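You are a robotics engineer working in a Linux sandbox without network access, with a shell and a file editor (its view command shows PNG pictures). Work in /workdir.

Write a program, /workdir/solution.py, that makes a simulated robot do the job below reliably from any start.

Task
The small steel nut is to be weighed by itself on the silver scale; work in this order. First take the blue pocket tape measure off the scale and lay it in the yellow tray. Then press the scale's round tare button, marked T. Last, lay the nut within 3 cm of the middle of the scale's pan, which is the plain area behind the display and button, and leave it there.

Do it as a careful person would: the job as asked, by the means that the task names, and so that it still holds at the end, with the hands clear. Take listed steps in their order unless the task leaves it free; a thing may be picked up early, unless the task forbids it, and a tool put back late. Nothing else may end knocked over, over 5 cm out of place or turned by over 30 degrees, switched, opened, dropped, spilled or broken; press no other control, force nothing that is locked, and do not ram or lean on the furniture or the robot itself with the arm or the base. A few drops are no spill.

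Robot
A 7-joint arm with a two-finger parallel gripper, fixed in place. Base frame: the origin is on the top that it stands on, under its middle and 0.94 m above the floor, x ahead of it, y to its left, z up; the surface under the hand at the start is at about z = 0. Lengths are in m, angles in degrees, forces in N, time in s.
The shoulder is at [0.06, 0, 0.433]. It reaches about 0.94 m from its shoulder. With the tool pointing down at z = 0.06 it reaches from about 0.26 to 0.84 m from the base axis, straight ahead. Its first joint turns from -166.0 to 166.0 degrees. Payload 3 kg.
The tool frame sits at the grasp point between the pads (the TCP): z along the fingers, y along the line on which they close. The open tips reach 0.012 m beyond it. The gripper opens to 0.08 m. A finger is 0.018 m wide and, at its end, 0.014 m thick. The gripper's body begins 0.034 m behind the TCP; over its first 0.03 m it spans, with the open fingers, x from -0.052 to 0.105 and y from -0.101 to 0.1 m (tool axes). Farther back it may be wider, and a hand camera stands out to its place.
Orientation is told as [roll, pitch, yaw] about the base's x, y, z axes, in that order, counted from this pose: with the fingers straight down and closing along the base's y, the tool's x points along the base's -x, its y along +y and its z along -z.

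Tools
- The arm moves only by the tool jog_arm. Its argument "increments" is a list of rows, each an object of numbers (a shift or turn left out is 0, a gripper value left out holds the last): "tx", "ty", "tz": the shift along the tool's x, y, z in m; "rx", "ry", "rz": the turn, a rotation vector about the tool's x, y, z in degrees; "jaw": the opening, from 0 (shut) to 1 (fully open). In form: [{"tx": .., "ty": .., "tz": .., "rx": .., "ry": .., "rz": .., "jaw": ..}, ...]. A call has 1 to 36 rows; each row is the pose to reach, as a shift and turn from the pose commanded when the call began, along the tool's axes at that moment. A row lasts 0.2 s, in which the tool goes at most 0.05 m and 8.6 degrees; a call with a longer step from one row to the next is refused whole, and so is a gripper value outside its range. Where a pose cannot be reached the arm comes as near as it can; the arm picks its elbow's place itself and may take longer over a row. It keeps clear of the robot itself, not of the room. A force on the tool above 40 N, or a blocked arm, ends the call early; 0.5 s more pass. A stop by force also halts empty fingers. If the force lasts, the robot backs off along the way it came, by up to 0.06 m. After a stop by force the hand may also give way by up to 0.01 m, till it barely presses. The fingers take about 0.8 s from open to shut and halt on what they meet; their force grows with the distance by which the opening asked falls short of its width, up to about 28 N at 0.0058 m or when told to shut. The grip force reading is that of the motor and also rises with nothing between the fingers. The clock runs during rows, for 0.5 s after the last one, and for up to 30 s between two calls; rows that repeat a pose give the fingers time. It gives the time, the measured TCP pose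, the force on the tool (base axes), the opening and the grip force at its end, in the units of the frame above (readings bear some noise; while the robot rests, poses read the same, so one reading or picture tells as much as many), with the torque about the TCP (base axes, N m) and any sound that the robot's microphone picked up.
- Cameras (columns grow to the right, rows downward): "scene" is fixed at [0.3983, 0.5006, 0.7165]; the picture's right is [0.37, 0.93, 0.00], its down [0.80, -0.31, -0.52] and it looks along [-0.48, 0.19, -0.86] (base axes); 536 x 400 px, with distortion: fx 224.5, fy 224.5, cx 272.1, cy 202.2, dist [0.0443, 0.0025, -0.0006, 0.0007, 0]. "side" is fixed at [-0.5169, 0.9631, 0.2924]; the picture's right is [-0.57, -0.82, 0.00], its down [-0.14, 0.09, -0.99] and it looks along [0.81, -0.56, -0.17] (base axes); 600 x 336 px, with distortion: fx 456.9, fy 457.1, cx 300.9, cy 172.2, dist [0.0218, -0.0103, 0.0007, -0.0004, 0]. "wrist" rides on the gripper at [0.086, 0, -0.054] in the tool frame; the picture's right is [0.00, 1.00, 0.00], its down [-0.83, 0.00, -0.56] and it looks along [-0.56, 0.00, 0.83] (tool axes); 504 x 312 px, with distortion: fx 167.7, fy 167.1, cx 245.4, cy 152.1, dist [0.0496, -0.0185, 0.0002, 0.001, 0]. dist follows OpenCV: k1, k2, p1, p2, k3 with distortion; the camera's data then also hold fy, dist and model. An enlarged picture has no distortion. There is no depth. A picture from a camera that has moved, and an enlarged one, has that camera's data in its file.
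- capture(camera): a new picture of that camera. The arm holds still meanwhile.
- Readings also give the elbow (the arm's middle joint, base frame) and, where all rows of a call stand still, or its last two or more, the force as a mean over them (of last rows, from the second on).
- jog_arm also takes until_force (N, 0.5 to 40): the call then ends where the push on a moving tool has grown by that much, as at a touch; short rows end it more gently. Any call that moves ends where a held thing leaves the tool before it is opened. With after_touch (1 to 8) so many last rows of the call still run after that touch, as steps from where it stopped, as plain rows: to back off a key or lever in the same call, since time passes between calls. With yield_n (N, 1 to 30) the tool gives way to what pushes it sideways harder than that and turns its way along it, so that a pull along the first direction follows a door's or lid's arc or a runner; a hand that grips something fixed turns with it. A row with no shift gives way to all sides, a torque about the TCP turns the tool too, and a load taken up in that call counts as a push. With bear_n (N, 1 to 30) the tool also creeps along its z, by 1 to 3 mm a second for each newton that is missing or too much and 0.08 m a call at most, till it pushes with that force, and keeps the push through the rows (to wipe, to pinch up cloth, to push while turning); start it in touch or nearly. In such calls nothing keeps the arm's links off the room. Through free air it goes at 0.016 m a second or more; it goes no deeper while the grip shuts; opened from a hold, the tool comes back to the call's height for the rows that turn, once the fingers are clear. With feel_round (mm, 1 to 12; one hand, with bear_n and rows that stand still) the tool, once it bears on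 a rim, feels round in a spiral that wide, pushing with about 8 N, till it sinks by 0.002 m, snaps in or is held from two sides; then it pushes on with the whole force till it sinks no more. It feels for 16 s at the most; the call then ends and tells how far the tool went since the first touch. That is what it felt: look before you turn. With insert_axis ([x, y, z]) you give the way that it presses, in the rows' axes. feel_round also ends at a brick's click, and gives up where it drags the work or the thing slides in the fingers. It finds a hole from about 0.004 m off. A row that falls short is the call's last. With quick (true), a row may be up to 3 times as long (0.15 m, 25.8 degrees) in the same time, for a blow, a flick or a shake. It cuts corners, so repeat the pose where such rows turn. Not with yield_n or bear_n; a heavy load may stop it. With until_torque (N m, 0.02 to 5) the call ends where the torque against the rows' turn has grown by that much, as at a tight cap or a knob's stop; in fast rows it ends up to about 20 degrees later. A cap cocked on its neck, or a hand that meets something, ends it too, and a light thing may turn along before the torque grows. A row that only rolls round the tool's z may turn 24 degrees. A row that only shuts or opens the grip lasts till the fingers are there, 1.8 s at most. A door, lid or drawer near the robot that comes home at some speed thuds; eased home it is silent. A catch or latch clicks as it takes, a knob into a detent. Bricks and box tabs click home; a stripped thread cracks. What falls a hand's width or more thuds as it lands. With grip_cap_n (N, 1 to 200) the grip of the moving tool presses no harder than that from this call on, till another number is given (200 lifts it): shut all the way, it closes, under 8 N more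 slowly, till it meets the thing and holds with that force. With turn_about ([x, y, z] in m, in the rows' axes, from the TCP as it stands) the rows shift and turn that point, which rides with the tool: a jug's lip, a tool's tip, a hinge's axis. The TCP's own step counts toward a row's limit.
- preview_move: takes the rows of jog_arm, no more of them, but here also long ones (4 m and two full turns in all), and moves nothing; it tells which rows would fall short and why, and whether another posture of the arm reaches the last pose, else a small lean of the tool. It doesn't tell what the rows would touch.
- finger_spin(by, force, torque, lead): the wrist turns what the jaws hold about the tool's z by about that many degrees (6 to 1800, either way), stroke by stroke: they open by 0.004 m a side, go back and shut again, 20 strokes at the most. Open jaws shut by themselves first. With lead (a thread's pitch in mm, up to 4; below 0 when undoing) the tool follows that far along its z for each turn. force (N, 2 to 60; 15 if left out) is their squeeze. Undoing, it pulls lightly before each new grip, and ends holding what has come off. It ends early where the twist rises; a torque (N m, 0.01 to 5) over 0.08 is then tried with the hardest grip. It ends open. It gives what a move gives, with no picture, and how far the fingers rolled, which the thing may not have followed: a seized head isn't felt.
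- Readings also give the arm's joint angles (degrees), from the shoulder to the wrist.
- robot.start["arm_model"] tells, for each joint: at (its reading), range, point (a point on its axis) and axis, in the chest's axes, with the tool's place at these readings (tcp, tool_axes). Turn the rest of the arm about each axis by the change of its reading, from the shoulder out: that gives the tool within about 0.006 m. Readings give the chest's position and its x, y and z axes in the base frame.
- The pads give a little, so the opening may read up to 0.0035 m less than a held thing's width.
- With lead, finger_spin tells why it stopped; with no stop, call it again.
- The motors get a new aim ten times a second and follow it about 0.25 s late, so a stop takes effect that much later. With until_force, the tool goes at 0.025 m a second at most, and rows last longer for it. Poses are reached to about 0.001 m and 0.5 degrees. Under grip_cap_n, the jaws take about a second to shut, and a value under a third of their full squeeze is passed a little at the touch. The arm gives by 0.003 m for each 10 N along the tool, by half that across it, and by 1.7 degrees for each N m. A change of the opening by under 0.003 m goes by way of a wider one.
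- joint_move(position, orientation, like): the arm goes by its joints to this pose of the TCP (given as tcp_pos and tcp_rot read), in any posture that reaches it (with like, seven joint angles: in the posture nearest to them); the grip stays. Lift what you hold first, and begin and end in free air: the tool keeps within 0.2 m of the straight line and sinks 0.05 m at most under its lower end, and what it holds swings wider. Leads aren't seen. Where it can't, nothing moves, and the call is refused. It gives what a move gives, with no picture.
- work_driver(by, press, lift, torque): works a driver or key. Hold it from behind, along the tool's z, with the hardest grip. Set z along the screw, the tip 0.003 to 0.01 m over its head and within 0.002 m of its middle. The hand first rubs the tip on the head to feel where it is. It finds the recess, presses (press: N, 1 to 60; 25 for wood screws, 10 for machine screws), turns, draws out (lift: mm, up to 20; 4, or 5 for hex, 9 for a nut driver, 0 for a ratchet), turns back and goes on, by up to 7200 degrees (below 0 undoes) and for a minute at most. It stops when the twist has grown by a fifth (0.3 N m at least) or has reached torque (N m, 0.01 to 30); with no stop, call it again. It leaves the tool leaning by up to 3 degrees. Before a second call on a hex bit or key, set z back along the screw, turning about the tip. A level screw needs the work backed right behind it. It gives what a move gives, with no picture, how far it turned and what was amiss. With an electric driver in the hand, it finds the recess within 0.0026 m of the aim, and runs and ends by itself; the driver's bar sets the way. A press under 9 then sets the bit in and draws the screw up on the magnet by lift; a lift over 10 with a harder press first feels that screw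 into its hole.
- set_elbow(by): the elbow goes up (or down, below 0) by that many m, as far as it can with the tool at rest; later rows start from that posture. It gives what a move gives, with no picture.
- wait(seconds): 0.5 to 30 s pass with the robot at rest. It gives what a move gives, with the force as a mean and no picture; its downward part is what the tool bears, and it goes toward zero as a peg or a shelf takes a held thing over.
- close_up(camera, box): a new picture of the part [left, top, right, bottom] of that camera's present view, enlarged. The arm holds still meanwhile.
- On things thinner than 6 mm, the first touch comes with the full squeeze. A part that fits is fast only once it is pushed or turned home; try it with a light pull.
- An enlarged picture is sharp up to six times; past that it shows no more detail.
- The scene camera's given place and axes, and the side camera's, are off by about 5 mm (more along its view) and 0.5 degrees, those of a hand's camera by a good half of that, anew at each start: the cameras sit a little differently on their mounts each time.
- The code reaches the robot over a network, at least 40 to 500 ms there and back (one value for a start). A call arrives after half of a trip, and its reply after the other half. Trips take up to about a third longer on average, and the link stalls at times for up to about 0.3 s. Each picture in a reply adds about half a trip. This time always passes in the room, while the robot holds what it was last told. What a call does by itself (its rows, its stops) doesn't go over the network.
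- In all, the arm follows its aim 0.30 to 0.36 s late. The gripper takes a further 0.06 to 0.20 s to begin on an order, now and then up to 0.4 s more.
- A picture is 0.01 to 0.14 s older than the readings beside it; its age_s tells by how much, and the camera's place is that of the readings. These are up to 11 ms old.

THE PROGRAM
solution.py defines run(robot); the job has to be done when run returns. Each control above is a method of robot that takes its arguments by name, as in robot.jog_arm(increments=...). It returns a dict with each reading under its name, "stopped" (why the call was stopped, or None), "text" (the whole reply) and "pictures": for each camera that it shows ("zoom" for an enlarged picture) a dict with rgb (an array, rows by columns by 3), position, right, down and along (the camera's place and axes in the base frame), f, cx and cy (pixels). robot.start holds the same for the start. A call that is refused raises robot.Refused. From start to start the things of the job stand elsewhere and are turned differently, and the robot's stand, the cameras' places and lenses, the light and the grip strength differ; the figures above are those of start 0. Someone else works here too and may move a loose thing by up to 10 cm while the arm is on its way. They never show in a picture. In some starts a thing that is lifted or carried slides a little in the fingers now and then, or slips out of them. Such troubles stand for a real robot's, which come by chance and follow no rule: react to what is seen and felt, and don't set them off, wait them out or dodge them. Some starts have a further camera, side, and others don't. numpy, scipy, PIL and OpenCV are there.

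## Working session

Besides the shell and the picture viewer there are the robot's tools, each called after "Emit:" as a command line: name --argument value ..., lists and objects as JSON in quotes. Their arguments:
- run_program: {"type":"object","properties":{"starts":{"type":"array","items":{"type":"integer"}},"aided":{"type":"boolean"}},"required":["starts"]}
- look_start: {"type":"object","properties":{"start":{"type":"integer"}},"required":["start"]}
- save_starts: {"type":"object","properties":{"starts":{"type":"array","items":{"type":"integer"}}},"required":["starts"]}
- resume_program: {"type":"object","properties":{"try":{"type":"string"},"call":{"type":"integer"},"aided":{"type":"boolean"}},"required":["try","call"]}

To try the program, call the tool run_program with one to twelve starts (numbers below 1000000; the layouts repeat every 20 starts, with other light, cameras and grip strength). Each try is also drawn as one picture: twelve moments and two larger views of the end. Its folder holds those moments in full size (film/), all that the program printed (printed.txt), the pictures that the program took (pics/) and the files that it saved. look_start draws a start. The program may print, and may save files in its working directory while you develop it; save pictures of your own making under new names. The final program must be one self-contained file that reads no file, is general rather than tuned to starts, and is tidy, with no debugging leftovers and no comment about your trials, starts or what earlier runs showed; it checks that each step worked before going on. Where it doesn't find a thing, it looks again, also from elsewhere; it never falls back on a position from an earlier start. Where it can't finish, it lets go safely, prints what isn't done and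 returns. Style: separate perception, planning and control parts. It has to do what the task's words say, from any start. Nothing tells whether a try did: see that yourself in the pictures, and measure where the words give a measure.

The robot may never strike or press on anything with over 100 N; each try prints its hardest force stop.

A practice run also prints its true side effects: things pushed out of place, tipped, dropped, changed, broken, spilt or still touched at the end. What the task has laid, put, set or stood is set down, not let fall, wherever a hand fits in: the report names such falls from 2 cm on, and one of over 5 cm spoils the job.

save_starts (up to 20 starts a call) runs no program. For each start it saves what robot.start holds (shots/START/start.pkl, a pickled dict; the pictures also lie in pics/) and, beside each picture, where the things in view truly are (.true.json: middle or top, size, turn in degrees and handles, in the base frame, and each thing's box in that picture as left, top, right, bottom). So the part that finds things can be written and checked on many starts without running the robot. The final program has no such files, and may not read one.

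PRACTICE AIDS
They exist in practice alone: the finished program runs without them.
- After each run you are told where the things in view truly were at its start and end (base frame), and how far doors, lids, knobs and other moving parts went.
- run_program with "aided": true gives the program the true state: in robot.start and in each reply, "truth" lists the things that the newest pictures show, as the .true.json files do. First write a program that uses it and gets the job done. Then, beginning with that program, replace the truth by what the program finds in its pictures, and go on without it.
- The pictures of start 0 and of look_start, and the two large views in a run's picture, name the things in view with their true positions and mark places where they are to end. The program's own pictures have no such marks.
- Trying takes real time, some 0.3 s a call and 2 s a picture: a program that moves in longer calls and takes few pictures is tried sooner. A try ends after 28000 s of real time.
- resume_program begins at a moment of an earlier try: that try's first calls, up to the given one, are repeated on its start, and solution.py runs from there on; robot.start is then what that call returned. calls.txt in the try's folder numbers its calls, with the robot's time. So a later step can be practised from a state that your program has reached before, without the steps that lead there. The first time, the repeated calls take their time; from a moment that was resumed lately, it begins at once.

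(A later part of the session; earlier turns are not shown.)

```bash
        """Hold the hand over a thing, or as near to that as the arm gets."""
        place = self.place_of(name)
        height = HOVER_HEIGHT[name] + (self.floor_under(place) if name == NUT else 0.0)
        pose = hand(at_radius(at_height(place, height), 0, EASY_REACH), yaw)
        self.arm.move(route(self.arm.pose, pose), tolerance=0.1)

    def locate(self, name, yaw=None):
        """Measure a thing from close above till two looks agree, so that it is known to lie still."""
        sides = cycle((0, 50, -50, 100))
        side = next(sides)
        for _ in range(12):
            if name not in self.seen:
                self.search(name)
            before = self.place_of(name)
            self.hover(name, (azimuth(before) if yaw is None else yaw) + side)
            if self.measure(name, "wrist", before):
                if apart(self.place_of(name), before) < 0.003:
                    self.focus = before
                    return self.seen[name]
            else:
                if not self.spot(name, "wrist"):
                    self.search(name)
                if apart(self.place_of(name), before) < 0.015:
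                    side = next(sides)
        raise GiveUp(f"the {name} cannot be measured")

    def calibrate(self):
        """Find the error of the hand camera's mount: seen from three sides, the tape must lie at one place."""
        for _ in range(3):
            facing = azimuth(self.locate(TAPE).position)
            looks = [(self.arm.pose.axes, self.seen[TAPE])]
            for side in (40, -40):
                self.hover(TAPE, facing + side)
                looks.append((self.arm.pose.axes, self.measure(TAPE, "wrist", self.place_of(TAPE))))
            if all(tape for _, tape in looks):
                height = self.floor_under(self.place_of(TAPE)) + TAPE_SIZE[2] / 2
                error, spread = mount_error([axes for axes, _ in looks], [tape.position for _, tape in looks], height)
                if spread < 0.001 and np.linalg.norm(error) < 0.012:
                    self.cameras.mount_error = error
                    self.seen[TAPE] = self.seen[TAPE].shifted(self.arm.pose.axes @ error)
                    return


class Job:
    """The three steps, each repeated till a look shows that it has worked."""

    def __init__(self, robot):
        self.arm = Arm(robot)
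        self.scout = Scout(robot, self.arm)
        self.hold = None
        self.steps = [("lay the tape measure in the tray", self.tape_into_tray),
                      ("press the tare button", self.press_tare),
                      ("lay the nut on the middle of the pan", self.nut_onto_pan),
                      ("check that the tape measure is still in the tray", self.tape_into_tray)]

    def work(self):
        self.get_ready()
        while self.steps:
            name, step = self.steps[0]
            for _ in range(ATTEMPTS):
                try:
                    if step():
                        break
                except Mishap as mishap:
                    print(f"Trying again to {name}: {mishap}.")
                    self.let_go()
            else:
                raise GiveUp("too many attempts")
            self.steps.pop(0)

    def get_ready(self):
        """Bring the arm to a lookout over the work, find the things, and calibrate the hand camera."""
        arm, scout = self.arm, self.scout
        if scout.spot(TAPE, "scene"):
            scout.focus = scout.place_of(TAPE)
        arm.unfold(lookout(scout.focus))
        arm.set_gap(JAW_SPAN)
        if not scout.spot(TAPE, "wrist"):
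            scout.search(TAPE)
        scout.focus = scout.place_of(TAPE)
        if SCALE not in scout.seen and not scout.spot(SCALE, "scene"):
            scout.search(SCALE)
        scout.spot(NUT, "wrist")
        if TRAY not in scout.seen:
            scout.search(TRAY)
        with suppress(Mishap):
            scout.calibrate()

    def first_feasible(self, poses, way_to, what):
        for pose in poses:
            if self.arm.can_pass([*way_to(pose), pose]):
                return pose
        raise Mishap(f"there is no way to {what}")

    def approach(self, name, plan, height):
        """Choose a pose to work on a thing in, look at the thing once more from that side, and stand above it."""
        arm, scout = self.arm, self.scout
        for _ in range(4):
            before = scout.seen[name]
            pose = self.first_feasible(plan(before), lambda end: route(arm.pose, end.shifted(height * UP)),
                                       f"reach the {name}")
            now = scout.locate(name, hand_yaw(pose))
            if apart(now.position, before.position) < 0.005 and abs(wrap(now.yaw - before.yaw, 30)) < 8:
                pose = pose.shifted(at_height(now.position - before.position, 0))
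                arm.move([pose.at_height(arm.pose.position[2]), pose.shifted(height * UP)], step=0.015)
                return pose
        raise Mishap(f"the {name} keeps moving")

    def grip(self, thing, bottom, widths):
        self.arm.set_gap(0)
        if not widths[0] < self.arm.gap < widths[1]:
            raise Mishap("the fingers did not shut on the thing as they should")
        self.hold = Hold(self.arm.pose, thing, bottom, self.arm.gap)

    def check_hold(self):
        if self.arm.gap < self.hold.width - 0.005:
            self.hold = None
            self.scout.focus = self.arm.pose.position
            raise Mishap("it slipped out of the fingers")

    def carry(self, waypoints):
        try:
            self.arm.move(waypoints, step=0.012)
        finally:
            self.check_hold()

    def set_down(self, pose, gap):
        """Lower the held thing till it rests where it should, open the fingers and draw back."""
        touched = self.arm.lower(pose, beyond=0.008, force=3)
        self.check_hold()
        if not touched or self.arm.pose.position[2] > pose.position[2] + 0.016:
            self.arm.rise(pose.position[2] + 0.03)
            return False
        self.arm.set_gap(gap)
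        self.hold = None
        self.arm.rise(TRAVEL_HEIGHT)
        return True

    def let_go(self):
        """Leave the hand empty, open and clear; what it holds is put back where it was taken from."""
        arm = self.arm
        if self.hold:
            with suppress(Mishap):
                self.carry(carry_route(arm.pose, self.hold.hand, max(arm.pose.position[2], self.hold.hand.position[2])))
        if self.hold:
            arm.lower(arm.pose.at_height(self.hold.height_for(0.0)), beyond=0.005, force=3)
        if arm.gap > 0.005:
            arm.set_gap(arm.gap + 0.012)
        self.hold = None
        arm.rise(TRAVEL_HEIGHT)
        arm.set_gap(JAW_SPAN)

    def tape_into_tray(self):
        """Returns True if the tape measure lies in the tray; otherwise takes it there."""
        arm, scout = self.arm, self.scout
        arm.set_gap(JAW_SPAN)
        tape = scout.locate(TAPE)
        scout.glance()
        if lies_in(tape, scout.seen[TRAY]):
            return True
        floor = scout.floor_under(tape.position)
        grasp = self.approach(TAPE, lambda pose: tape_grasps(at_rest(pose, floor), floor, scout.blocks(TAPE)), 0.036)
        if arm.lower(grasp, beyond=0.0, force=5):
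            raise Mishap("the fingers met something on the way down")
        tape = at_rest(scout.seen[TAPE], floor)
        self.grip(tape, tape.to_base(TAPE_CASE)[:, 2].min(), widths=(0.058, 0.077))
        self.carry([arm.pose.at_height(self.hold.height_for(TRAY_RIM + 0.01))])
        scout.glance("scene")
        self.take_tape_to_tray()
        return False

    def take_tape_to_tray(self):
        arm, scout = self.arm, self.scout
        self.follow_held_tape(scout.cameras.look("wrist"))
        for _ in range(6):
            tray, height = scout.seen[TRAY], self.hold.height_for(TRAY_RIM + 0.01)
            placing = self.first_feasible(tape_placings(self.hold, tray, arm.pose),
                                          lambda end: carry_route(arm.pose, end, height), "reach into the tray")
            self.carry(carry_route(arm.pose, placing, height))
            view = scout.cameras.look("wrist")
            slid = self.follow_held_tape(view)
            if not (now := measure_tray(view)):
                scout.glance("scene")
                continue
            scout.seen[TRAY] = now
            if not slid and apart(now.position, tray.position) < 0.003 and abs(wrap(now.yaw - tray.yaw, 90)) < 3:
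                scout.seen[TAPE] = self.hold.carried(placing)
                if self.set_down(placing, TAPE_RELEASE_GAP):
                    return
        raise Mishap("the tape measure could not be set down in the tray")

    def follow_held_tape(self, view):
        """Note where the tape measure sits in the fingers; returns whether it has slid."""
        expected = self.hold.carried(self.arm.pose)
        tape = measure_held_tape(view, expected)
        if tape is None or np.linalg.norm(tape.position - expected.position) < 0.003:
            return False
        self.hold = Hold(self.arm.pose, tape, tape.to_base(TAPE_CASE)[:, 2].min(), self.hold.width)
        return True

    def display_shows_zero(self):
        scale = self.scout.locate(SCALE)
        return display_glyphs(self.scout.cameras.look_closely("wrist", scale.position, 0.07), scale) == 2

    def press_tare(self):
        """Returns True once the button has gone all the way down and the display shows zero."""
        arm, scout = self.arm, self.scout
        scout.locate(SCALE)
        touch = self.approach(SCALE, button_touches, 0.03)
        arm.set_gap(0)
        arm.move([touch.shifted(0.01 * UP), touch.shifted(0.003 * UP)], step=0.004)
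        travel = arm.push_down(depth=0.011, force=4.5)
        self.let_go()
        if travel is None or travel < 0.65 * BUTTON_TRAVEL:
            raise Mishap("the button did not give way")
        return self.display_shows_zero()

    def nut_onto_pan(self):
        """Returns True if the nut lies on the middle of the pan; otherwise takes it there."""
        arm, scout = self.arm, self.scout
        arm.set_gap(JAW_SPAN)
        nut = scout.locate(NUT)
        floor = scout.floor_under(nut.position)
        if floor == SCALE_TOP and apart(nut.position, scout.locate(SCALE).to_base(PAN_MIDDLE)) < 0.02:
            return True
        grasp = self.approach(NUT, lambda pose: nut_grasps(pose, floor, scout.blocks()), 0.025)
        arm.set_gap(NUT_GAP)
        if arm.lower(grasp, beyond=0.003, force=3):
            if arm.pose.position[2] > grasp.position[2] + 0.004:
                raise Mishap("the fingers met something on the way down")
            arm.move([arm.pose.shifted(0.001 * UP)])
        self.grip(scout.seen[NUT], floor, widths=(0.006, 0.021))
        self.take_nut_to_pan()
        return False

    def take_nut_to_pan(self):
        arm, scout = self.arm, self.scout
        for _ in range(4):
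            scale = scout.seen[SCALE]
            highest = highest_between(arm.pose.position, scale.to_base(PAN_MIDDLE), scout.blocks())
            height = self.hold.height_for(highest + 0.011)
            placing = self.first_feasible(nut_placings(self.hold, scale),
                                          lambda end: carry_route(arm.pose, end, height), "reach the pan")
            self.carry(carry_route(arm.pose, placing, height))
            scout.glance()
            if apart(scout.seen[SCALE].position, scale.position) < 0.01:
                scout.seen[NUT] = self.hold.carried(placing)
                if self.set_down(placing, NUT_GAP):
                    return
        raise Mishap("the nut could not be set down on the pan")


def run(robot):
    job = Job(robot)
    try:
        job.work()
        print("Done: the tape measure is in the tray, the scale is tared, and the nut lies on its pan.")
    except (GiveUp, Mishap, robot.Refused) as reason:
        print(f"Stopped: {reason}. Not done: {'; '.join(name for name, _ in job.steps)}.")
    with suppress(robot.Refused):
        job.let_go()
        job.arm.rise(0.2)
E
python - <<'E'
s=open('a_head.py').read()
s=s.replace("from dataclasses import dataclass","from contextlib import suppress\nfrom dataclasses import dataclass").replace("from itertools import product","from itertools import cycle, product")
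open('a_head.py','w').write(s)
s=open('b_perc.py').read()
s+='''
def mount_error(hand_axes, places, height):
    """The shift of the hand camera, in the tool frame, with which looks from several sides agree on one place
    at a known height; also the largest disagreement that is left."""
    lhs = np.vstack([np.c_[-axes, np.eye(3, 2)] for axes in hand_axes])
    rhs = np.concatenate([place - height * UP for place in places])
    solution = np.linalg.lstsq(lhs, rhs, rcond=None)[0]
    return solution[:3], float(np.abs(lhs @ solution - rhs).max())


def at_rest(tape, floor):
    """The tape's measured pose, made exact if it lies about flat on a floor at this height."""
    flat = Pose.level(at_height(tape.position, floor + TAPE_SIZE[2] / 2), tape.yaw)
    return flat if tape.tilt < 6 and abs(tape.position[2] - flat.position[2]) < 0.006 else tape


def lies_in(tape, tray):
    """Whether the tape measure is wholly within the tray's walls and down on its floor."""
    inside = np.abs(tray.to_local(tape.to_base(TAPE_CASE))[:, :2]).max() < TRAY_INSIDE / 2 + 0.005
    return inside and tape.tilt < 10 and tape.position[2] < TRAY_FLOOR + TAPE_SIZE[2] / 2 + 0.008

'''
open('b_perc.py','w').write(s)
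E
cat > z_dev.py <<'E'


# ---- development trailer (not part of the final program)
import pickle as _pk, time as _time, traceback as _tb, builtins as _bi
_run=run
_LOG=open('log.txt','w'); _T={}; _REC=[]; _now=[0]
def _log(*a): _bi.print('%6.1f'%_now[0],*a,file=_LOG,flush=True)
def print(*a): _bi.print('%6.1f'%_now[0],*a); _log('PRINT',*a)
np.set_printoptions(precision=4,suppress=True,linewidth=200)
class _Spy:
    def __init__(s,r): s.r=r; s.start=r.start; s.Refused=r.Refused; s.n=0; s.pics=0; s.pv=0
    def __getattr__(s,name):
        def call(**k):
            s.n+=1
            try: r=getattr(s.r,name)(**k)
            except s.r.Refused as e: _log(s.n,name,'REFUSED',e); raise
            for t in r.get('truth') or []: _T[t['name']]=t
            if 'time_s' in r: _now[0]=r['time_s']
            if 'tcp_pos' in r:
                rows=k.get('increments',[])
                _log(s.n,name,len(rows),{a:b for a,b in k.items() if a not in('increments','like','position','orientation')},rows[0] if len(rows)==1 else '',r['tcp_pos'],r['tcp_rot'],'F',r.get('mean force',r['contact_force']),'gap',r['finger_gap'],r['stopped'] or '','SHORT' if 'out of reach' in r['text'] else '', [l for l in r['text'].split('\n') if 'sound' in l or 'heard' in l] or '')
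            elif name=='preview_move': s.pv+=1; _log(s.n,name,r['text'][:130].replace('\n',' '))
            else:
                s.pics+=1; _REC.append((s.n,name,k,list(r['pictures'].values())[0],dict(_T))); _log(s.n,name,k)
            return r
        return call
_TN={'measure_tape':('pocket tape measure','centre',180),'measure_held_tape':('pocket tape measure','centre',180),'measure_tray':('yellow to test tray','top',90),'measure_scale':('parts scale pan','top',360),'measure_nut':('nut','centre',60)}
def _wrap(fn):
    f=globals()[fn]
    def g(*a,**k):
        r=f(*a,**k)
        if fn in _TN and r is not None:
            n,key,per=_TN[fn]; t=_T.get(n); p=r.to_base(PAN_MIDDLE) if fn=='measure_scale' else r.position
            _log('     ',fn,p,'yaw %.1f tilt %.1f'%(r.yaw,r.tilt),*(('err',(Pose.level(t[key],t['yaw']).to_local(p)*1000).round(1),round(wrap(r.yaw-t['yaw'],per),1),'truetilt',t.get('tilt')) if t else ()))
        else: _log('     ',fn,r)
        return r
    globals()[fn]=g
for _n in list(_TN)+['mount_error','display_glyphs']: _wrap(_n)
def run(robot):
    t0=_time.time(); spy=_Spy(robot)
    for t in robot.start.get('truth') or []: _T[t['name']]=t
    try: _run(spy)
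    except Exception: _log(_tb.format_exc()); raise
    finally:
        _pk.dump(_REC,open('rec.pkl','wb')); print('calls',spy.n,'pics',spy.pics,'previews',spy.pv,'real %.0f cpu %.0f'%(_time.time()-t0,_time.process_time()))
E
cat > ../build.sh <<'E'
#!/bin/bash
cd /workdir/dev/src
cat a_head.py b_perc.py c_plan.py d_ctrl.py e_job.py > ../final.py
if [ "$1" = final ]; then cp ../final.py /workdir/solution.py; else cat ../final.py z_dev.py > /workdir/solution.py; fi
python -m py_compile /workdir/solution.py && wc -l ../final.py; rm -rf /workdir/__pycache__
E
chmod +x ../build.sh; ../build.sh; cd .. && python - <<'E'
exec(open('final.py').read())
from cam import load
class R: pass
r=R(); r.start=load(10); a=Arm(r)
p=a.pose_at(a.joints); print(p.position,a.pose.position,np.abs(p.axes-a.pose.axes).max())
print(a.pose_at(ROUND_THE_MAST[0]).position,a.pose_at(ROUND_THE_MAST[-1]).position,hand_yaw(a.pose_at(ROUND_THE_MAST[-1])))
import time;t=time.time()
tape=Pose.level([.37,.714,.033],-135); g=tape_grasps(tape,.018,[]); print(len(g),g[0].position,hand_yaw(g[0]),time.time()-t)
h=Hold(g[0],tape,.018,.065); P=tape_placings(h,Pose.level([.18,.277,0],-73),g[0]); print(len(P),[(p.position.round(3),round(hand_yaw(p))) for p in P[:5]],time.time()-t)
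E
```

```text
1187 ../final.py
[0.49048218 0.26984314 0.27151993] [0.4904 0.2699 0.2714] 6.955746656637962e-05
[-0.29452723  0.37964291  0.54346837] [0.31834478 0.44715003 0.42745393] 50.001650902286144
72 [0.37  0.714 0.036] 45.0 0.011879444122314453
61 [(array([0.18 , 0.277, 0.022]), 45), (array([0.18 , 0.277, 0.022]), 65), (array([0.18 , 0.277, 0.022]), 25), (array([0.18 , 0.277, 0.022]), 85), (array([0.18 , 0.277, 0.022]), 5)] 0.05973696708679199
```

```bash
cd /workdir; ls; ls dev dev/src; cat dev/build.sh; cat dev/src/a_head.py
```

```text
dev
pics
runs
shots
solution.py
start0
dev:
build.sh
cam.py
col.py
explore1.py
explore2.py
final.py
kin.py
pt.py
sheet.py
src
t1.py
t2.py
t3.py
t4.py
t5.py
t6.py
t7.py
t8.py
unw2.py
unwind.py
v

dev/src:
a_head.py
b_perc.py
c_plan.py
d_ctrl.py
e_job.py
z_dev.py
#!/bin/bash
cd /workdir/dev/src
cat a_head.py b_perc.py c_plan.py d_ctrl.py e_job.py > ../final.py
if [ "$1" = final ]; then cp ../final.py /workdir/solution.py; else cat ../final.py z_dev.py > /workdir/solution.py; fi
python -m py_compile /workdir/solution.py && wc -l ../final.py; rm -rf /workdir/__pycache__
"""Weigh the nut: tape measure into the tray, press tare, nut onto the pan.

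Lengths are in m, angles in degrees, forces in N, places in the base frame.
The parts: known shapes, geometry, perception, planning, control, and the job.
"""
from contextlib import suppress
from dataclasses import dataclass
from functools import cached_property
from itertools import cycle, product

import cv2
import numpy as np
from scipy.optimize import least_squares
from scipy.spatial.transform import Rotation

# ---------------------------------------------------------------- known shapes

TAPE_SIZE = np.array([0.0655, 0.0655, 0.030])  # the case; lock and hook are on an x face
TAPE_ROUNDING = 0.012
LABEL_RADIUS = 0.0257

TRAY_SIDE, TRAY_INSIDE, TRAY_RIM, TRAY_FLOOR = 0.157, 0.148, 0.035, 0.004

# The scale's frame lies in the middle of its display, x toward the button, y toward the pan.
SCALE_SIZE, SCALE_TOP = np.array([0.17, 0.22]), 0.018
SCALE_MIDDLE = np.array([0.0, 0.087, 0.0])
PAN_MIDDLE = np.array([0.0, 0.105, 0.0])
DISPLAY_SIZE = np.array([0.060, 0.024])
BUTTON_MIDDLE = np.array([0.055, 0.001, 0.003])
BUTTON_RADIUS, BUTTON_TRAVEL = 0.009, 0.002

NUT_FLATS, NUT_HEIGHT, NUT_BORE = 0.016, 0.008, 0.0087

JAW_SPAN = 0.08
FINGER_TIP, FINGER_WIDTH, FINGER_THICKNESS = 0.012, 0.018, 0.014
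SHOULDER = np.array([0.06, 0.0])
REACH = (0.18, 0.92)  # things are looked for at these distances from the shoulder's axis

UP = np.array([0.0, 0.0, 1.0])
TOOL_DOWN = np.diag([-1.0, 1.0, -1.0])


# -------------------------------------------------------------------- geometry

def turn(axis, angle):
    return Rotation.from_euler(axis, angle, degrees=True).as_matrix()


def wrap(angle, period=360.0):
    return (angle + period / 2) % period - period / 2


def heading(vector):
    return np.degrees(np.arctan2(vector[1], vector[0]))


def azimuth(point):
    return heading(point[:2] - SHOULDER)


def apart(a, b):
    """The level distance between two points."""
    return float(np.hypot(a[0] - b[0], a[1] - b[1]))


def at_height(point, z):
    return np.array([point[0], point[1], z])


def ring(count, radius=1.0, z=0.0):
    angles = np.arange(count) * 2 * np.pi / count
    return np.c_[radius * np.cos(angles), radius * np.sin(angles), np.full(count, z)]


def rounded_rectangle(size, rounding, z):
    """Points on the corners of a level rectangle."""
    corners = np.array(list(product((-1, 1), (-1, 1), (0,)))) * [size[0] / 2 - rounding, size[1] / 2 - rounding, 0]
    return (corners[:, None] + ring(16, rounding, z)).reshape(-1, 3)


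def rounded_box(size, rounding):
    """Points on the corners of a box about its middle."""
    layers = []
    for side, slope in product((-1, 1), np.radians([0, 22, 45, 68, 90])):
        inset = rounding * (1 - np.cos(slope))
        z = side * (size[2] / 2 - rounding * (1 - np.sin(slope)))
        layers.append(rounded_rectangle(size[:2] - 2 * inset, rounding - inset, z))
    return np.vstack(layers)


@dataclass
class Pose:
    position: np.ndarray
    axes: np.ndarray

    @classmethod
    def level(cls, position, yaw):
        return cls(np.array(position, float), turn("z", yaw))

    @property
    def yaw(self):
        return heading(self.axes[:, 0])

    @property
    def tilt(self):
        return np.degrees(np.arccos(min(1.0, abs(self.axes[2, 2]))))

    def to_base(self, points):
        return self.position + np.asarray(points) @ self.axes.T

    def to_local(self, points):
        return (np.asarray(points) - self.position) @ self.axes

    def shifted(self, shift):
        return Pose(self.position + shift, self.axes)

    def at_height(self, z):
        return Pose(at_height(self.position, z), self.axes)
```

```bash
cd /workdir; cat dev/src/b_perc.py
```

```text
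# ------------------------------------------------------------------ perception

DIRECTIONS = ring(48)[:, :2]
TAPE_CASE = rounded_box(TAPE_SIZE, TAPE_ROUNDING)
TAPE_LABEL = ring(48, LABEL_RADIUS, TAPE_SIZE[2] / 2)
TRAY_SHELL = np.vstack([rounded_rectangle([TRAY_SIDE] * 2, 0.012, TRAY_RIM),
                        rounded_rectangle([TRAY_INSIDE] * 2, 0.012, 0.002)])
DISPLAY_CORNERS = rounded_rectangle(DISPLAY_SIZE, 0.001, 0.0)


class View:
    """One picture and the camera that took it."""

    def __init__(self, picture, correction=0.0):
        self.rgb = np.asarray(picture["rgb"], np.float32)
        self.size = np.array(self.rgb.shape[1::-1])
        self.origin = np.array(picture["position"], float) + correction
        self.axes = np.array([picture["right"], picture["down"], picture["along"]], float)
        self.focal = np.array([picture["f"], picture.get("fy") or picture["f"]], float)
        self.centre = np.array([picture["cx"], picture["cy"]], float)
        dist = picture.get("dist")
        self.dist = np.zeros(5) if dist is None else np.array(dist, float)

    def depth(self, points):
        return (np.asarray(points) - self.origin) @ self.axes[2]

    def project(self, points):
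        """Points in space -> points on the ideal image plane."""
        local = (np.asarray(points) - self.origin) @ self.axes.T
        return local[..., :2] / np.maximum(local[..., 2:], 1e-6)

    def to_pixels(self, points):
        x, y = np.moveaxis(np.clip(self.project(points), -9, 9), -1, 0)
        k1, k2, p1, p2, k3 = self.dist
        r2 = np.minimum(x * x + y * y, 4.0)
        gain = 1 + k1 * r2 + k2 * r2 ** 2 + k3 * r2 ** 3
        bent = np.stack([x * gain + 2 * p1 * x * y + p2 * (r2 + 2 * x * x),
                         y * gain + 2 * p2 * x * y + p1 * (r2 + 2 * y * y)], -1)
        return bent * self.focal + self.centre

    def from_pixels(self, pixels):
        """Pixels -> points on the ideal image plane."""
        bent = ((np.asarray(pixels, float) - self.centre) / self.focal).reshape(-1, 1, 2)
        return cv2.undistortPointsIter(bent, np.eye(3), self.dist, None, None, (3, 30, 1e-9)).reshape(-1, 2)

    def on_plane(self, ideal, z):
        """Where the ray through an ideal image point meets a height; far off if it never does."""
        ray = np.r_[ideal, 1.0] @ self.axes
        return self.origin + ray * (z - self.origin[2]) / min(ray[2], -1e-6)

    def shows(self, points):
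        pixels = self.to_pixels(points)
        return (self.depth(points) > 0) & np.all((pixels >= 1) & (pixels <= self.size - 2), -1)

    def sample(self, layer, points):
        """A layer's values where a two-dimensional array of points appears."""
        pixels = self.to_pixels(points).astype(np.float32)
        return cv2.remap(layer, pixels[..., 0], pixels[..., 1], cv2.INTER_LINEAR, borderMode=cv2.BORDER_REPLICATE)

    @cached_property
    def light(self):
        return np.log(cv2.GaussianBlur(self.rgb.mean(-1), (0, 0), 0.6) + 15)

    @cached_property
    def chroma(self):
        """log(R/G) and log(B/G), with the picture's colour cast taken out."""
        logs = np.log(cv2.GaussianBlur(self.rgb, (0, 0), 0.7) + 10)
        chroma = logs[..., [0, 2]] - logs[..., [1]]
        grey = (np.abs(chroma).max(-1) < 0.25) & (self.rgb.min(-1) > 50) & (self.rgb.max(-1) < 250)
        cast = np.median(chroma[grey], 0) if grey.mean() > 0.05 else 0.0
        return np.moveaxis(chroma - cast, -1, 0)

    @cached_property
    def tape_blue(self):
        red, blue = self.chroma
        return (red < -0.28) & (blue > 0.14) & (blue < np.minimum(-1.1 * red, 0.64))

    @cached_property
    def tray_yellow(self):
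        red, blue = self.chroma
        return (blue < -0.5) & (red > 0.03) & (red < -0.42 * blue)

    @cached_property
    def display_green(self):
        red, blue = (cv2.GaussianBlur(layer, (0, 0), 1.0) for layer in self.chroma)
        return (red + blue < -0.085) & (red > -0.25) & (blue > -0.25) & (np.maximum(red, blue) < -0.015)


class Outline:
    """The convex outline of a patch of pixels."""

    def __init__(self, view, pixels):
        self.view = view
        self.hull = cv2.convexHull(pixels.astype(np.int32))[:, 0]
        ideal = view.from_pixels(self.hull)
        extents = ideal @ DIRECTIONS.T
        self.extent = extents.max(0)
        self.middle = 2 * self.extent @ DIRECTIONS / len(DIRECTIONS)
        on_border = np.any((self.hull < 2) | (self.hull > view.size - 3), 1)
        self.cut = on_border[extents.argmax(0)]

    def filled(self):
        return cv2.fillConvexPoly(np.zeros(self.view.size[::-1], np.uint8), self.hull, 1) > 0

    def misfit(self, points):
        """By how many mm the outline stands out beyond that of the points, in each direction."""
        model = (self.view.project(points) @ DIRECTIONS.T).max(0)
        misfit = (self.extent - model) * self.view.depth(points.mean(0)) * 1000
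        return np.where(self.cut, np.maximum(misfit, 0), misfit)


def patches(mask, bridge=0, least=12):
    """The pixels of each connected patch of a mask, largest first; gaps up to bridge are crossed."""
    joined = cv2.dilate(mask.astype(np.uint8), np.ones((bridge + 1, bridge + 1), np.uint8))
    count, labels = cv2.connectedComponents(joined)
    areas = np.bincount(labels[mask], minlength=count)
    return [np.argwhere(mask & (labels == label))[:, ::-1]
            for label in np.argsort(-areas)[:25] if areas[label] >= least]


def opened(mask, width):
    kernel = cv2.getStructuringElement(cv2.MORPH_ELLIPSE, (int(width) | 1,) * 2)
    return cv2.morphologyEx(mask.astype(np.uint8), cv2.MORPH_OPEN, kernel) > 0


def within_reach(point):
    return REACH[0] < apart(point, SHOULDER) < REACH[1]


def fit_pose(parts, guess, yaws=(0,), freedoms=3):
    """Fit (outline, model points) pairs; returns the pose and the mean misfit in mm.

    The freedoms are, in this order: x, y, yaw, z and two leans. An outline that is too small,
    as that of a partly hidden thing is, counts for less than one that is too large.
    """
    def pose_of(values):
        x, y, yaw, z, *lean = np.r_[values, np.zeros(6 - freedoms)]
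        axes = Rotation.from_rotvec([*lean, 0], degrees=True).as_matrix() @ turn("z", yaw) @ guess.axes
        return Pose(guess.position + np.array([x, y, z]) / 1000, axes)

    def misfits(values):
        pose = pose_of(values)
        return np.concatenate([outline.misfit(pose.to_base(points)) for outline, points in parts])

    def costs(values):
        misfit = misfits(values)
        return np.where(misfit > 0, misfit, -np.log1p(np.abs(misfit)))

    starts = [np.r_[0.0, 0.0, yaw, np.zeros(freedoms - 3)] + 1.0 for yaw in yaws]
    best = min((least_squares(costs, start, loss="soft_l1", max_nfev=50) for start in starts),
               key=lambda result: result.cost)
    return pose_of(best.x), float(np.abs(misfits(best.x)).mean())


def grid(pose, half, step):
    """A two-dimensional array of points in a pose's plane; rows go along y, columns along x."""
    xs, ys = (np.arange(-round(extent / step), round(extent / step) + 1) * step for extent in half)
    return pose.to_base(np.stack([*np.meshgrid(xs, ys), np.zeros((len(ys), len(xs)))], -1))


def dark_discs(view, pose, half, step, inner, outer):
    """Middles of discs that are darker at radius inner than at outer all round: (point, contrast), best first."""
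    points = grid(pose, half, step)
    light = view.sample(view.light, points)

    def moved(offset):
        shift = np.float32([[1, 0, -offset[0] / step], [0, 1, -offset[1] / step]])
        return cv2.warpAffine(light, shift, light.shape[::-1], borderMode=cv2.BORDER_REPLICATE)

    steps = np.sort([moved(outer * way) - moved(inner * way) for way in ring(12)], 0)
    contrast = np.where(view.shows(points), steps[1:6].mean(0), 0)
    window = np.ones((2 * round(outer / step) + 1,) * 2, np.uint8)
    peaks = np.argwhere((contrast == cv2.dilate(contrast, window)) & (contrast > 0.03))
    return sorted(((points[row, col], float(contrast[row, col])) for row, col in peaks), key=lambda peak: -peak[1])


def rough_tapes(view):
    """Places that may be the tape measure's, best first: light blue and of its size."""
    found = []
    for pixels in patches(view.tape_blue, bridge=3):
        outline = Outline(view, pixels)
        place = view.on_plane(outline.middle, SCALE_TOP + TAPE_SIZE[2] / 2)
        if within_reach(place) and outline.cut.mean() < 0.4:
            pose, misfit = fit_pose([(outline, TAPE_CASE)], Pose.level(place, 0), yaws=(0, 45))
            if misfit < 12:
                found.append((misfit, pose.position))
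    return [place for _, place in sorted(found, key=lambda entry: entry[0])]


def measure_tape(view, near):
    """The pose of the tape measure's case, from its outline and its round label; None if it is not there.

    The label may cut the far corners off the rest of the blue, so ever wider gaps are bridged.
    """
    scale = view.focal[0] / view.depth(near)
    blue = opened(view.tape_blue, 0.001 * scale)
    found = []
    for bridge in (0.003, 0.015, 0.035):
        for pixels in patches(blue, round(bridge * scale), least=200)[:2]:
            case = Outline(view, pixels)
            for label in patches(opened(case.filled() & ~view.tape_blue, 0.012 * scale), least=200)[:1]:
                label = Outline(view, label)
                top = view.on_plane(label.middle, near[2] + TAPE_SIZE[2] / 2)
                guess = Pose.level(top - UP * TAPE_SIZE[2] / 2, 0)
                found.append(fit_pose([(case, TAPE_CASE), (label, TAPE_LABEL)], guess, yaws=(0, 45), freedoms=6))
        pose, misfit = min(found, key=lambda entry: entry[1], default=(None, np.inf))
        if misfit < 0.7:
            break
    return along_lettering(view, pose) if misfit < 1.5 else None


def along_lettering(view, tape):
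    """The tape's pose turned by a quarter if need be, so that x runs along the lettering on its label."""
    light = view.sample(view.light, grid(tape.shifted(tape.axes[:, 2] * TAPE_SIZE[2] / 2), (0.016, 0.016), 0.0005))
    ink = np.argwhere(light < np.median(light) - 0.2)
    if len(ink) > 20 and ink[:, 0].std() > ink[:, 1].std():
        return Pose(tape.position, tape.axes @ turn("z", 90))
    return tape


def measure_held_tape(view, expected):
    """The tape's pose between the fingers, from the near half of its outline; None if that is not seen."""
    for pixels in patches(opened(view.tape_blue, 7), bridge=3, least=1500)[:1]:
        case = Outline(view, pixels)
        case.cut |= DIRECTIONS[:, 1] > 0.01
        pose, misfit = fit_pose([(case, TAPE_CASE)], expected, freedoms=4)
        if misfit < 1.5:
            return pose
    return None


def measure_tray(view):
    """The pose of the tray's foot; None unless a good part of it is in the picture."""
    for pixels in patches(opened(view.tray_yellow, 3), bridge=5, least=80)[:5]:
        outline = Outline(view, pixels)
        place = view.on_plane(outline.middle, TRAY_RIM)
        rim = np.float32([view.on_plane(ideal, TRAY_RIM)[:2] for ideal in view.from_pixels(outline.hull)])
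        if within_reach(place) and cv2.contourArea(rim) > 0.4 * TRAY_SIDE ** 2:
            pose, _ = fit_pose([(outline, TRAY_SHELL)], Pose.level(at_height(place, 0), 0), yaws=(0, 30, 60))
            misfit = outline.misfit(pose.to_base(TRAY_SHELL))
            if misfit.max() < 10 and np.mean((np.abs(misfit) < 4) & ~outline.cut) > 0.4:
                return pose
    return None


def measure_scale(view):
    """The scale's pose, from its pale green display and the dark button beside it; None if they are not seen.

    Glare may bleach one end of the display, so it is the button that fixes the place along it.
    """
    found = []
    for pixels in patches(opened(view.display_green, 3), bridge=3, least=40)[:8]:
        outline = Outline(view, pixels)
        place = view.on_plane(outline.middle, SCALE_TOP)
        if not within_reach(place):
            continue
        display, misfit = fit_pose([(outline, DISPLAY_CORNERS)], Pose.level(place, 0), yaws=(0, 60, 120))
        if misfit > 11:
            continue
        for yaw in (display.yaw, display.yaw + 180):
            expected = Pose.level(Pose.level(place, yaw).to_base(BUTTON_MIDDLE), yaw)
            discs = dark_discs(view, expected, (0.032, 0.02), 0.0004, 0.8 * BUTTON_RADIUS, 1.25 * BUTTON_RADIUS)
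            for button, contrast in discs[:1]:
                axes = turn("z", heading(button - display.position) - heading(BUTTON_MIDDLE))
                scale = Pose(button - axes @ BUTTON_MIDDLE, axes)
                if contrast > 0.15 and outline.misfit(scale.to_base(DISPLAY_CORNERS)).max() < 5:
                    found.append((contrast, scale))
    return max(found, key=lambda entry: entry[0])[1] if found else None


def display_glyphs(view, scale):
    """How many signs the display shows: two for "0 g", three or more for the weight of a thing here."""
    light = view.sample(view.light, grid(scale, DISPLAY_SIZE / 2 - 0.0025, 0.00025))
    paper, darkest = np.percentile(light, [70, 1])
    return len(patches(light < (paper + darkest) / 2, least=100))


def rough_nuts(view, around):
    """Places that may be the nut's, best first: a small dark hole in a bright ring."""
    discs = dark_discs(view, Pose.level(at_height(around, NUT_HEIGHT), 0), (0.35, 0.35), 0.001, 0.001, 0.006)
    return [point - UP * NUT_HEIGHT / 2 for point, _ in discs if within_reach(point)]


def hexagon_turn(view, top):
    """The yaw of a corner of the hexagon round a point, and how clearly (0 to 1) its edges tell it."""
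    points = grid(Pose.level(top, 0), (NUT_FLATS, NUT_FLATS), 0.0002)
    down, right = np.gradient(cv2.GaussianBlur(view.sample(view.light, points), (0, 0), 1.0))
    slope, offset = right + 1j * down, (points - top)[..., :2] @ [1, 1j]
    facing_out = np.abs(np.cos(np.angle(slope) - np.angle(offset))) > 0.7
    weight = np.abs(slope) ** 2 * facing_out * (np.abs(offset) > 0.47 * NUT_FLATS) * (np.abs(offset) < 0.75 * NUT_FLATS)
    sixfold = (weight * np.exp(6j * np.angle(slope))).sum() / (weight.sum() + 1e-12)
    return np.degrees(np.angle(sixfold)) / 6 + 30, abs(sixfold)


def measure_nut(view, near):
    """The pose of the nut's middle, x toward a corner, if it lies near that point and at its height; else None."""
    top = Pose.level(near + UP * NUT_HEIGHT / 2, 0)
    for hole, contrast in dark_discs(view, top, (0.03, 0.03), 0.0002, 0.42 * NUT_BORE, 0.6 * NUT_BORE)[:1]:
        yaw, clarity = hexagon_turn(view, hole)
        if contrast > 0.3 and clarity > 0.12:
            return Pose.level(at_height(hole, near[2]), yaw)
    return None


def mount_error(hand_axes, places, height):
    """The shift of the hand camera, in the tool frame, with which looks from several sides agree on one place
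    at a known height; also the largest disagreement that is left."""
    lhs = np.vstack([np.c_[-axes, np.eye(3, 2)] for axes in hand_axes])
    rhs = np.concatenate([place - height * UP for place in places])
    solution = np.linalg.lstsq(lhs, rhs, rcond=None)[0]
    return solution[:3], float(np.abs(lhs @ solution - rhs).max())


def at_rest(tape, floor):
    """The tape's measured pose, made exact if it lies about flat on a floor at this height."""
    flat = Pose.level(at_height(tape.position, floor + TAPE_SIZE[2] / 2), tape.yaw)
    return flat if tape.tilt < 6 and abs(tape.position[2] - flat.position[2]) < 0.006 else tape


def lies_in(tape, tray):
    """Whether the tape measure is wholly within the tray's walls and down on its floor."""
    inside = np.abs(tray.to_local(tape.to_base(TAPE_CASE))[:, :2]).max() < TRAY_INSIDE / 2 + 0.005
    return inside and tape.tilt < 10 and tape.position[2] < TRAY_FLOOR + TAPE_SIZE[2] / 2 + 0.008
```

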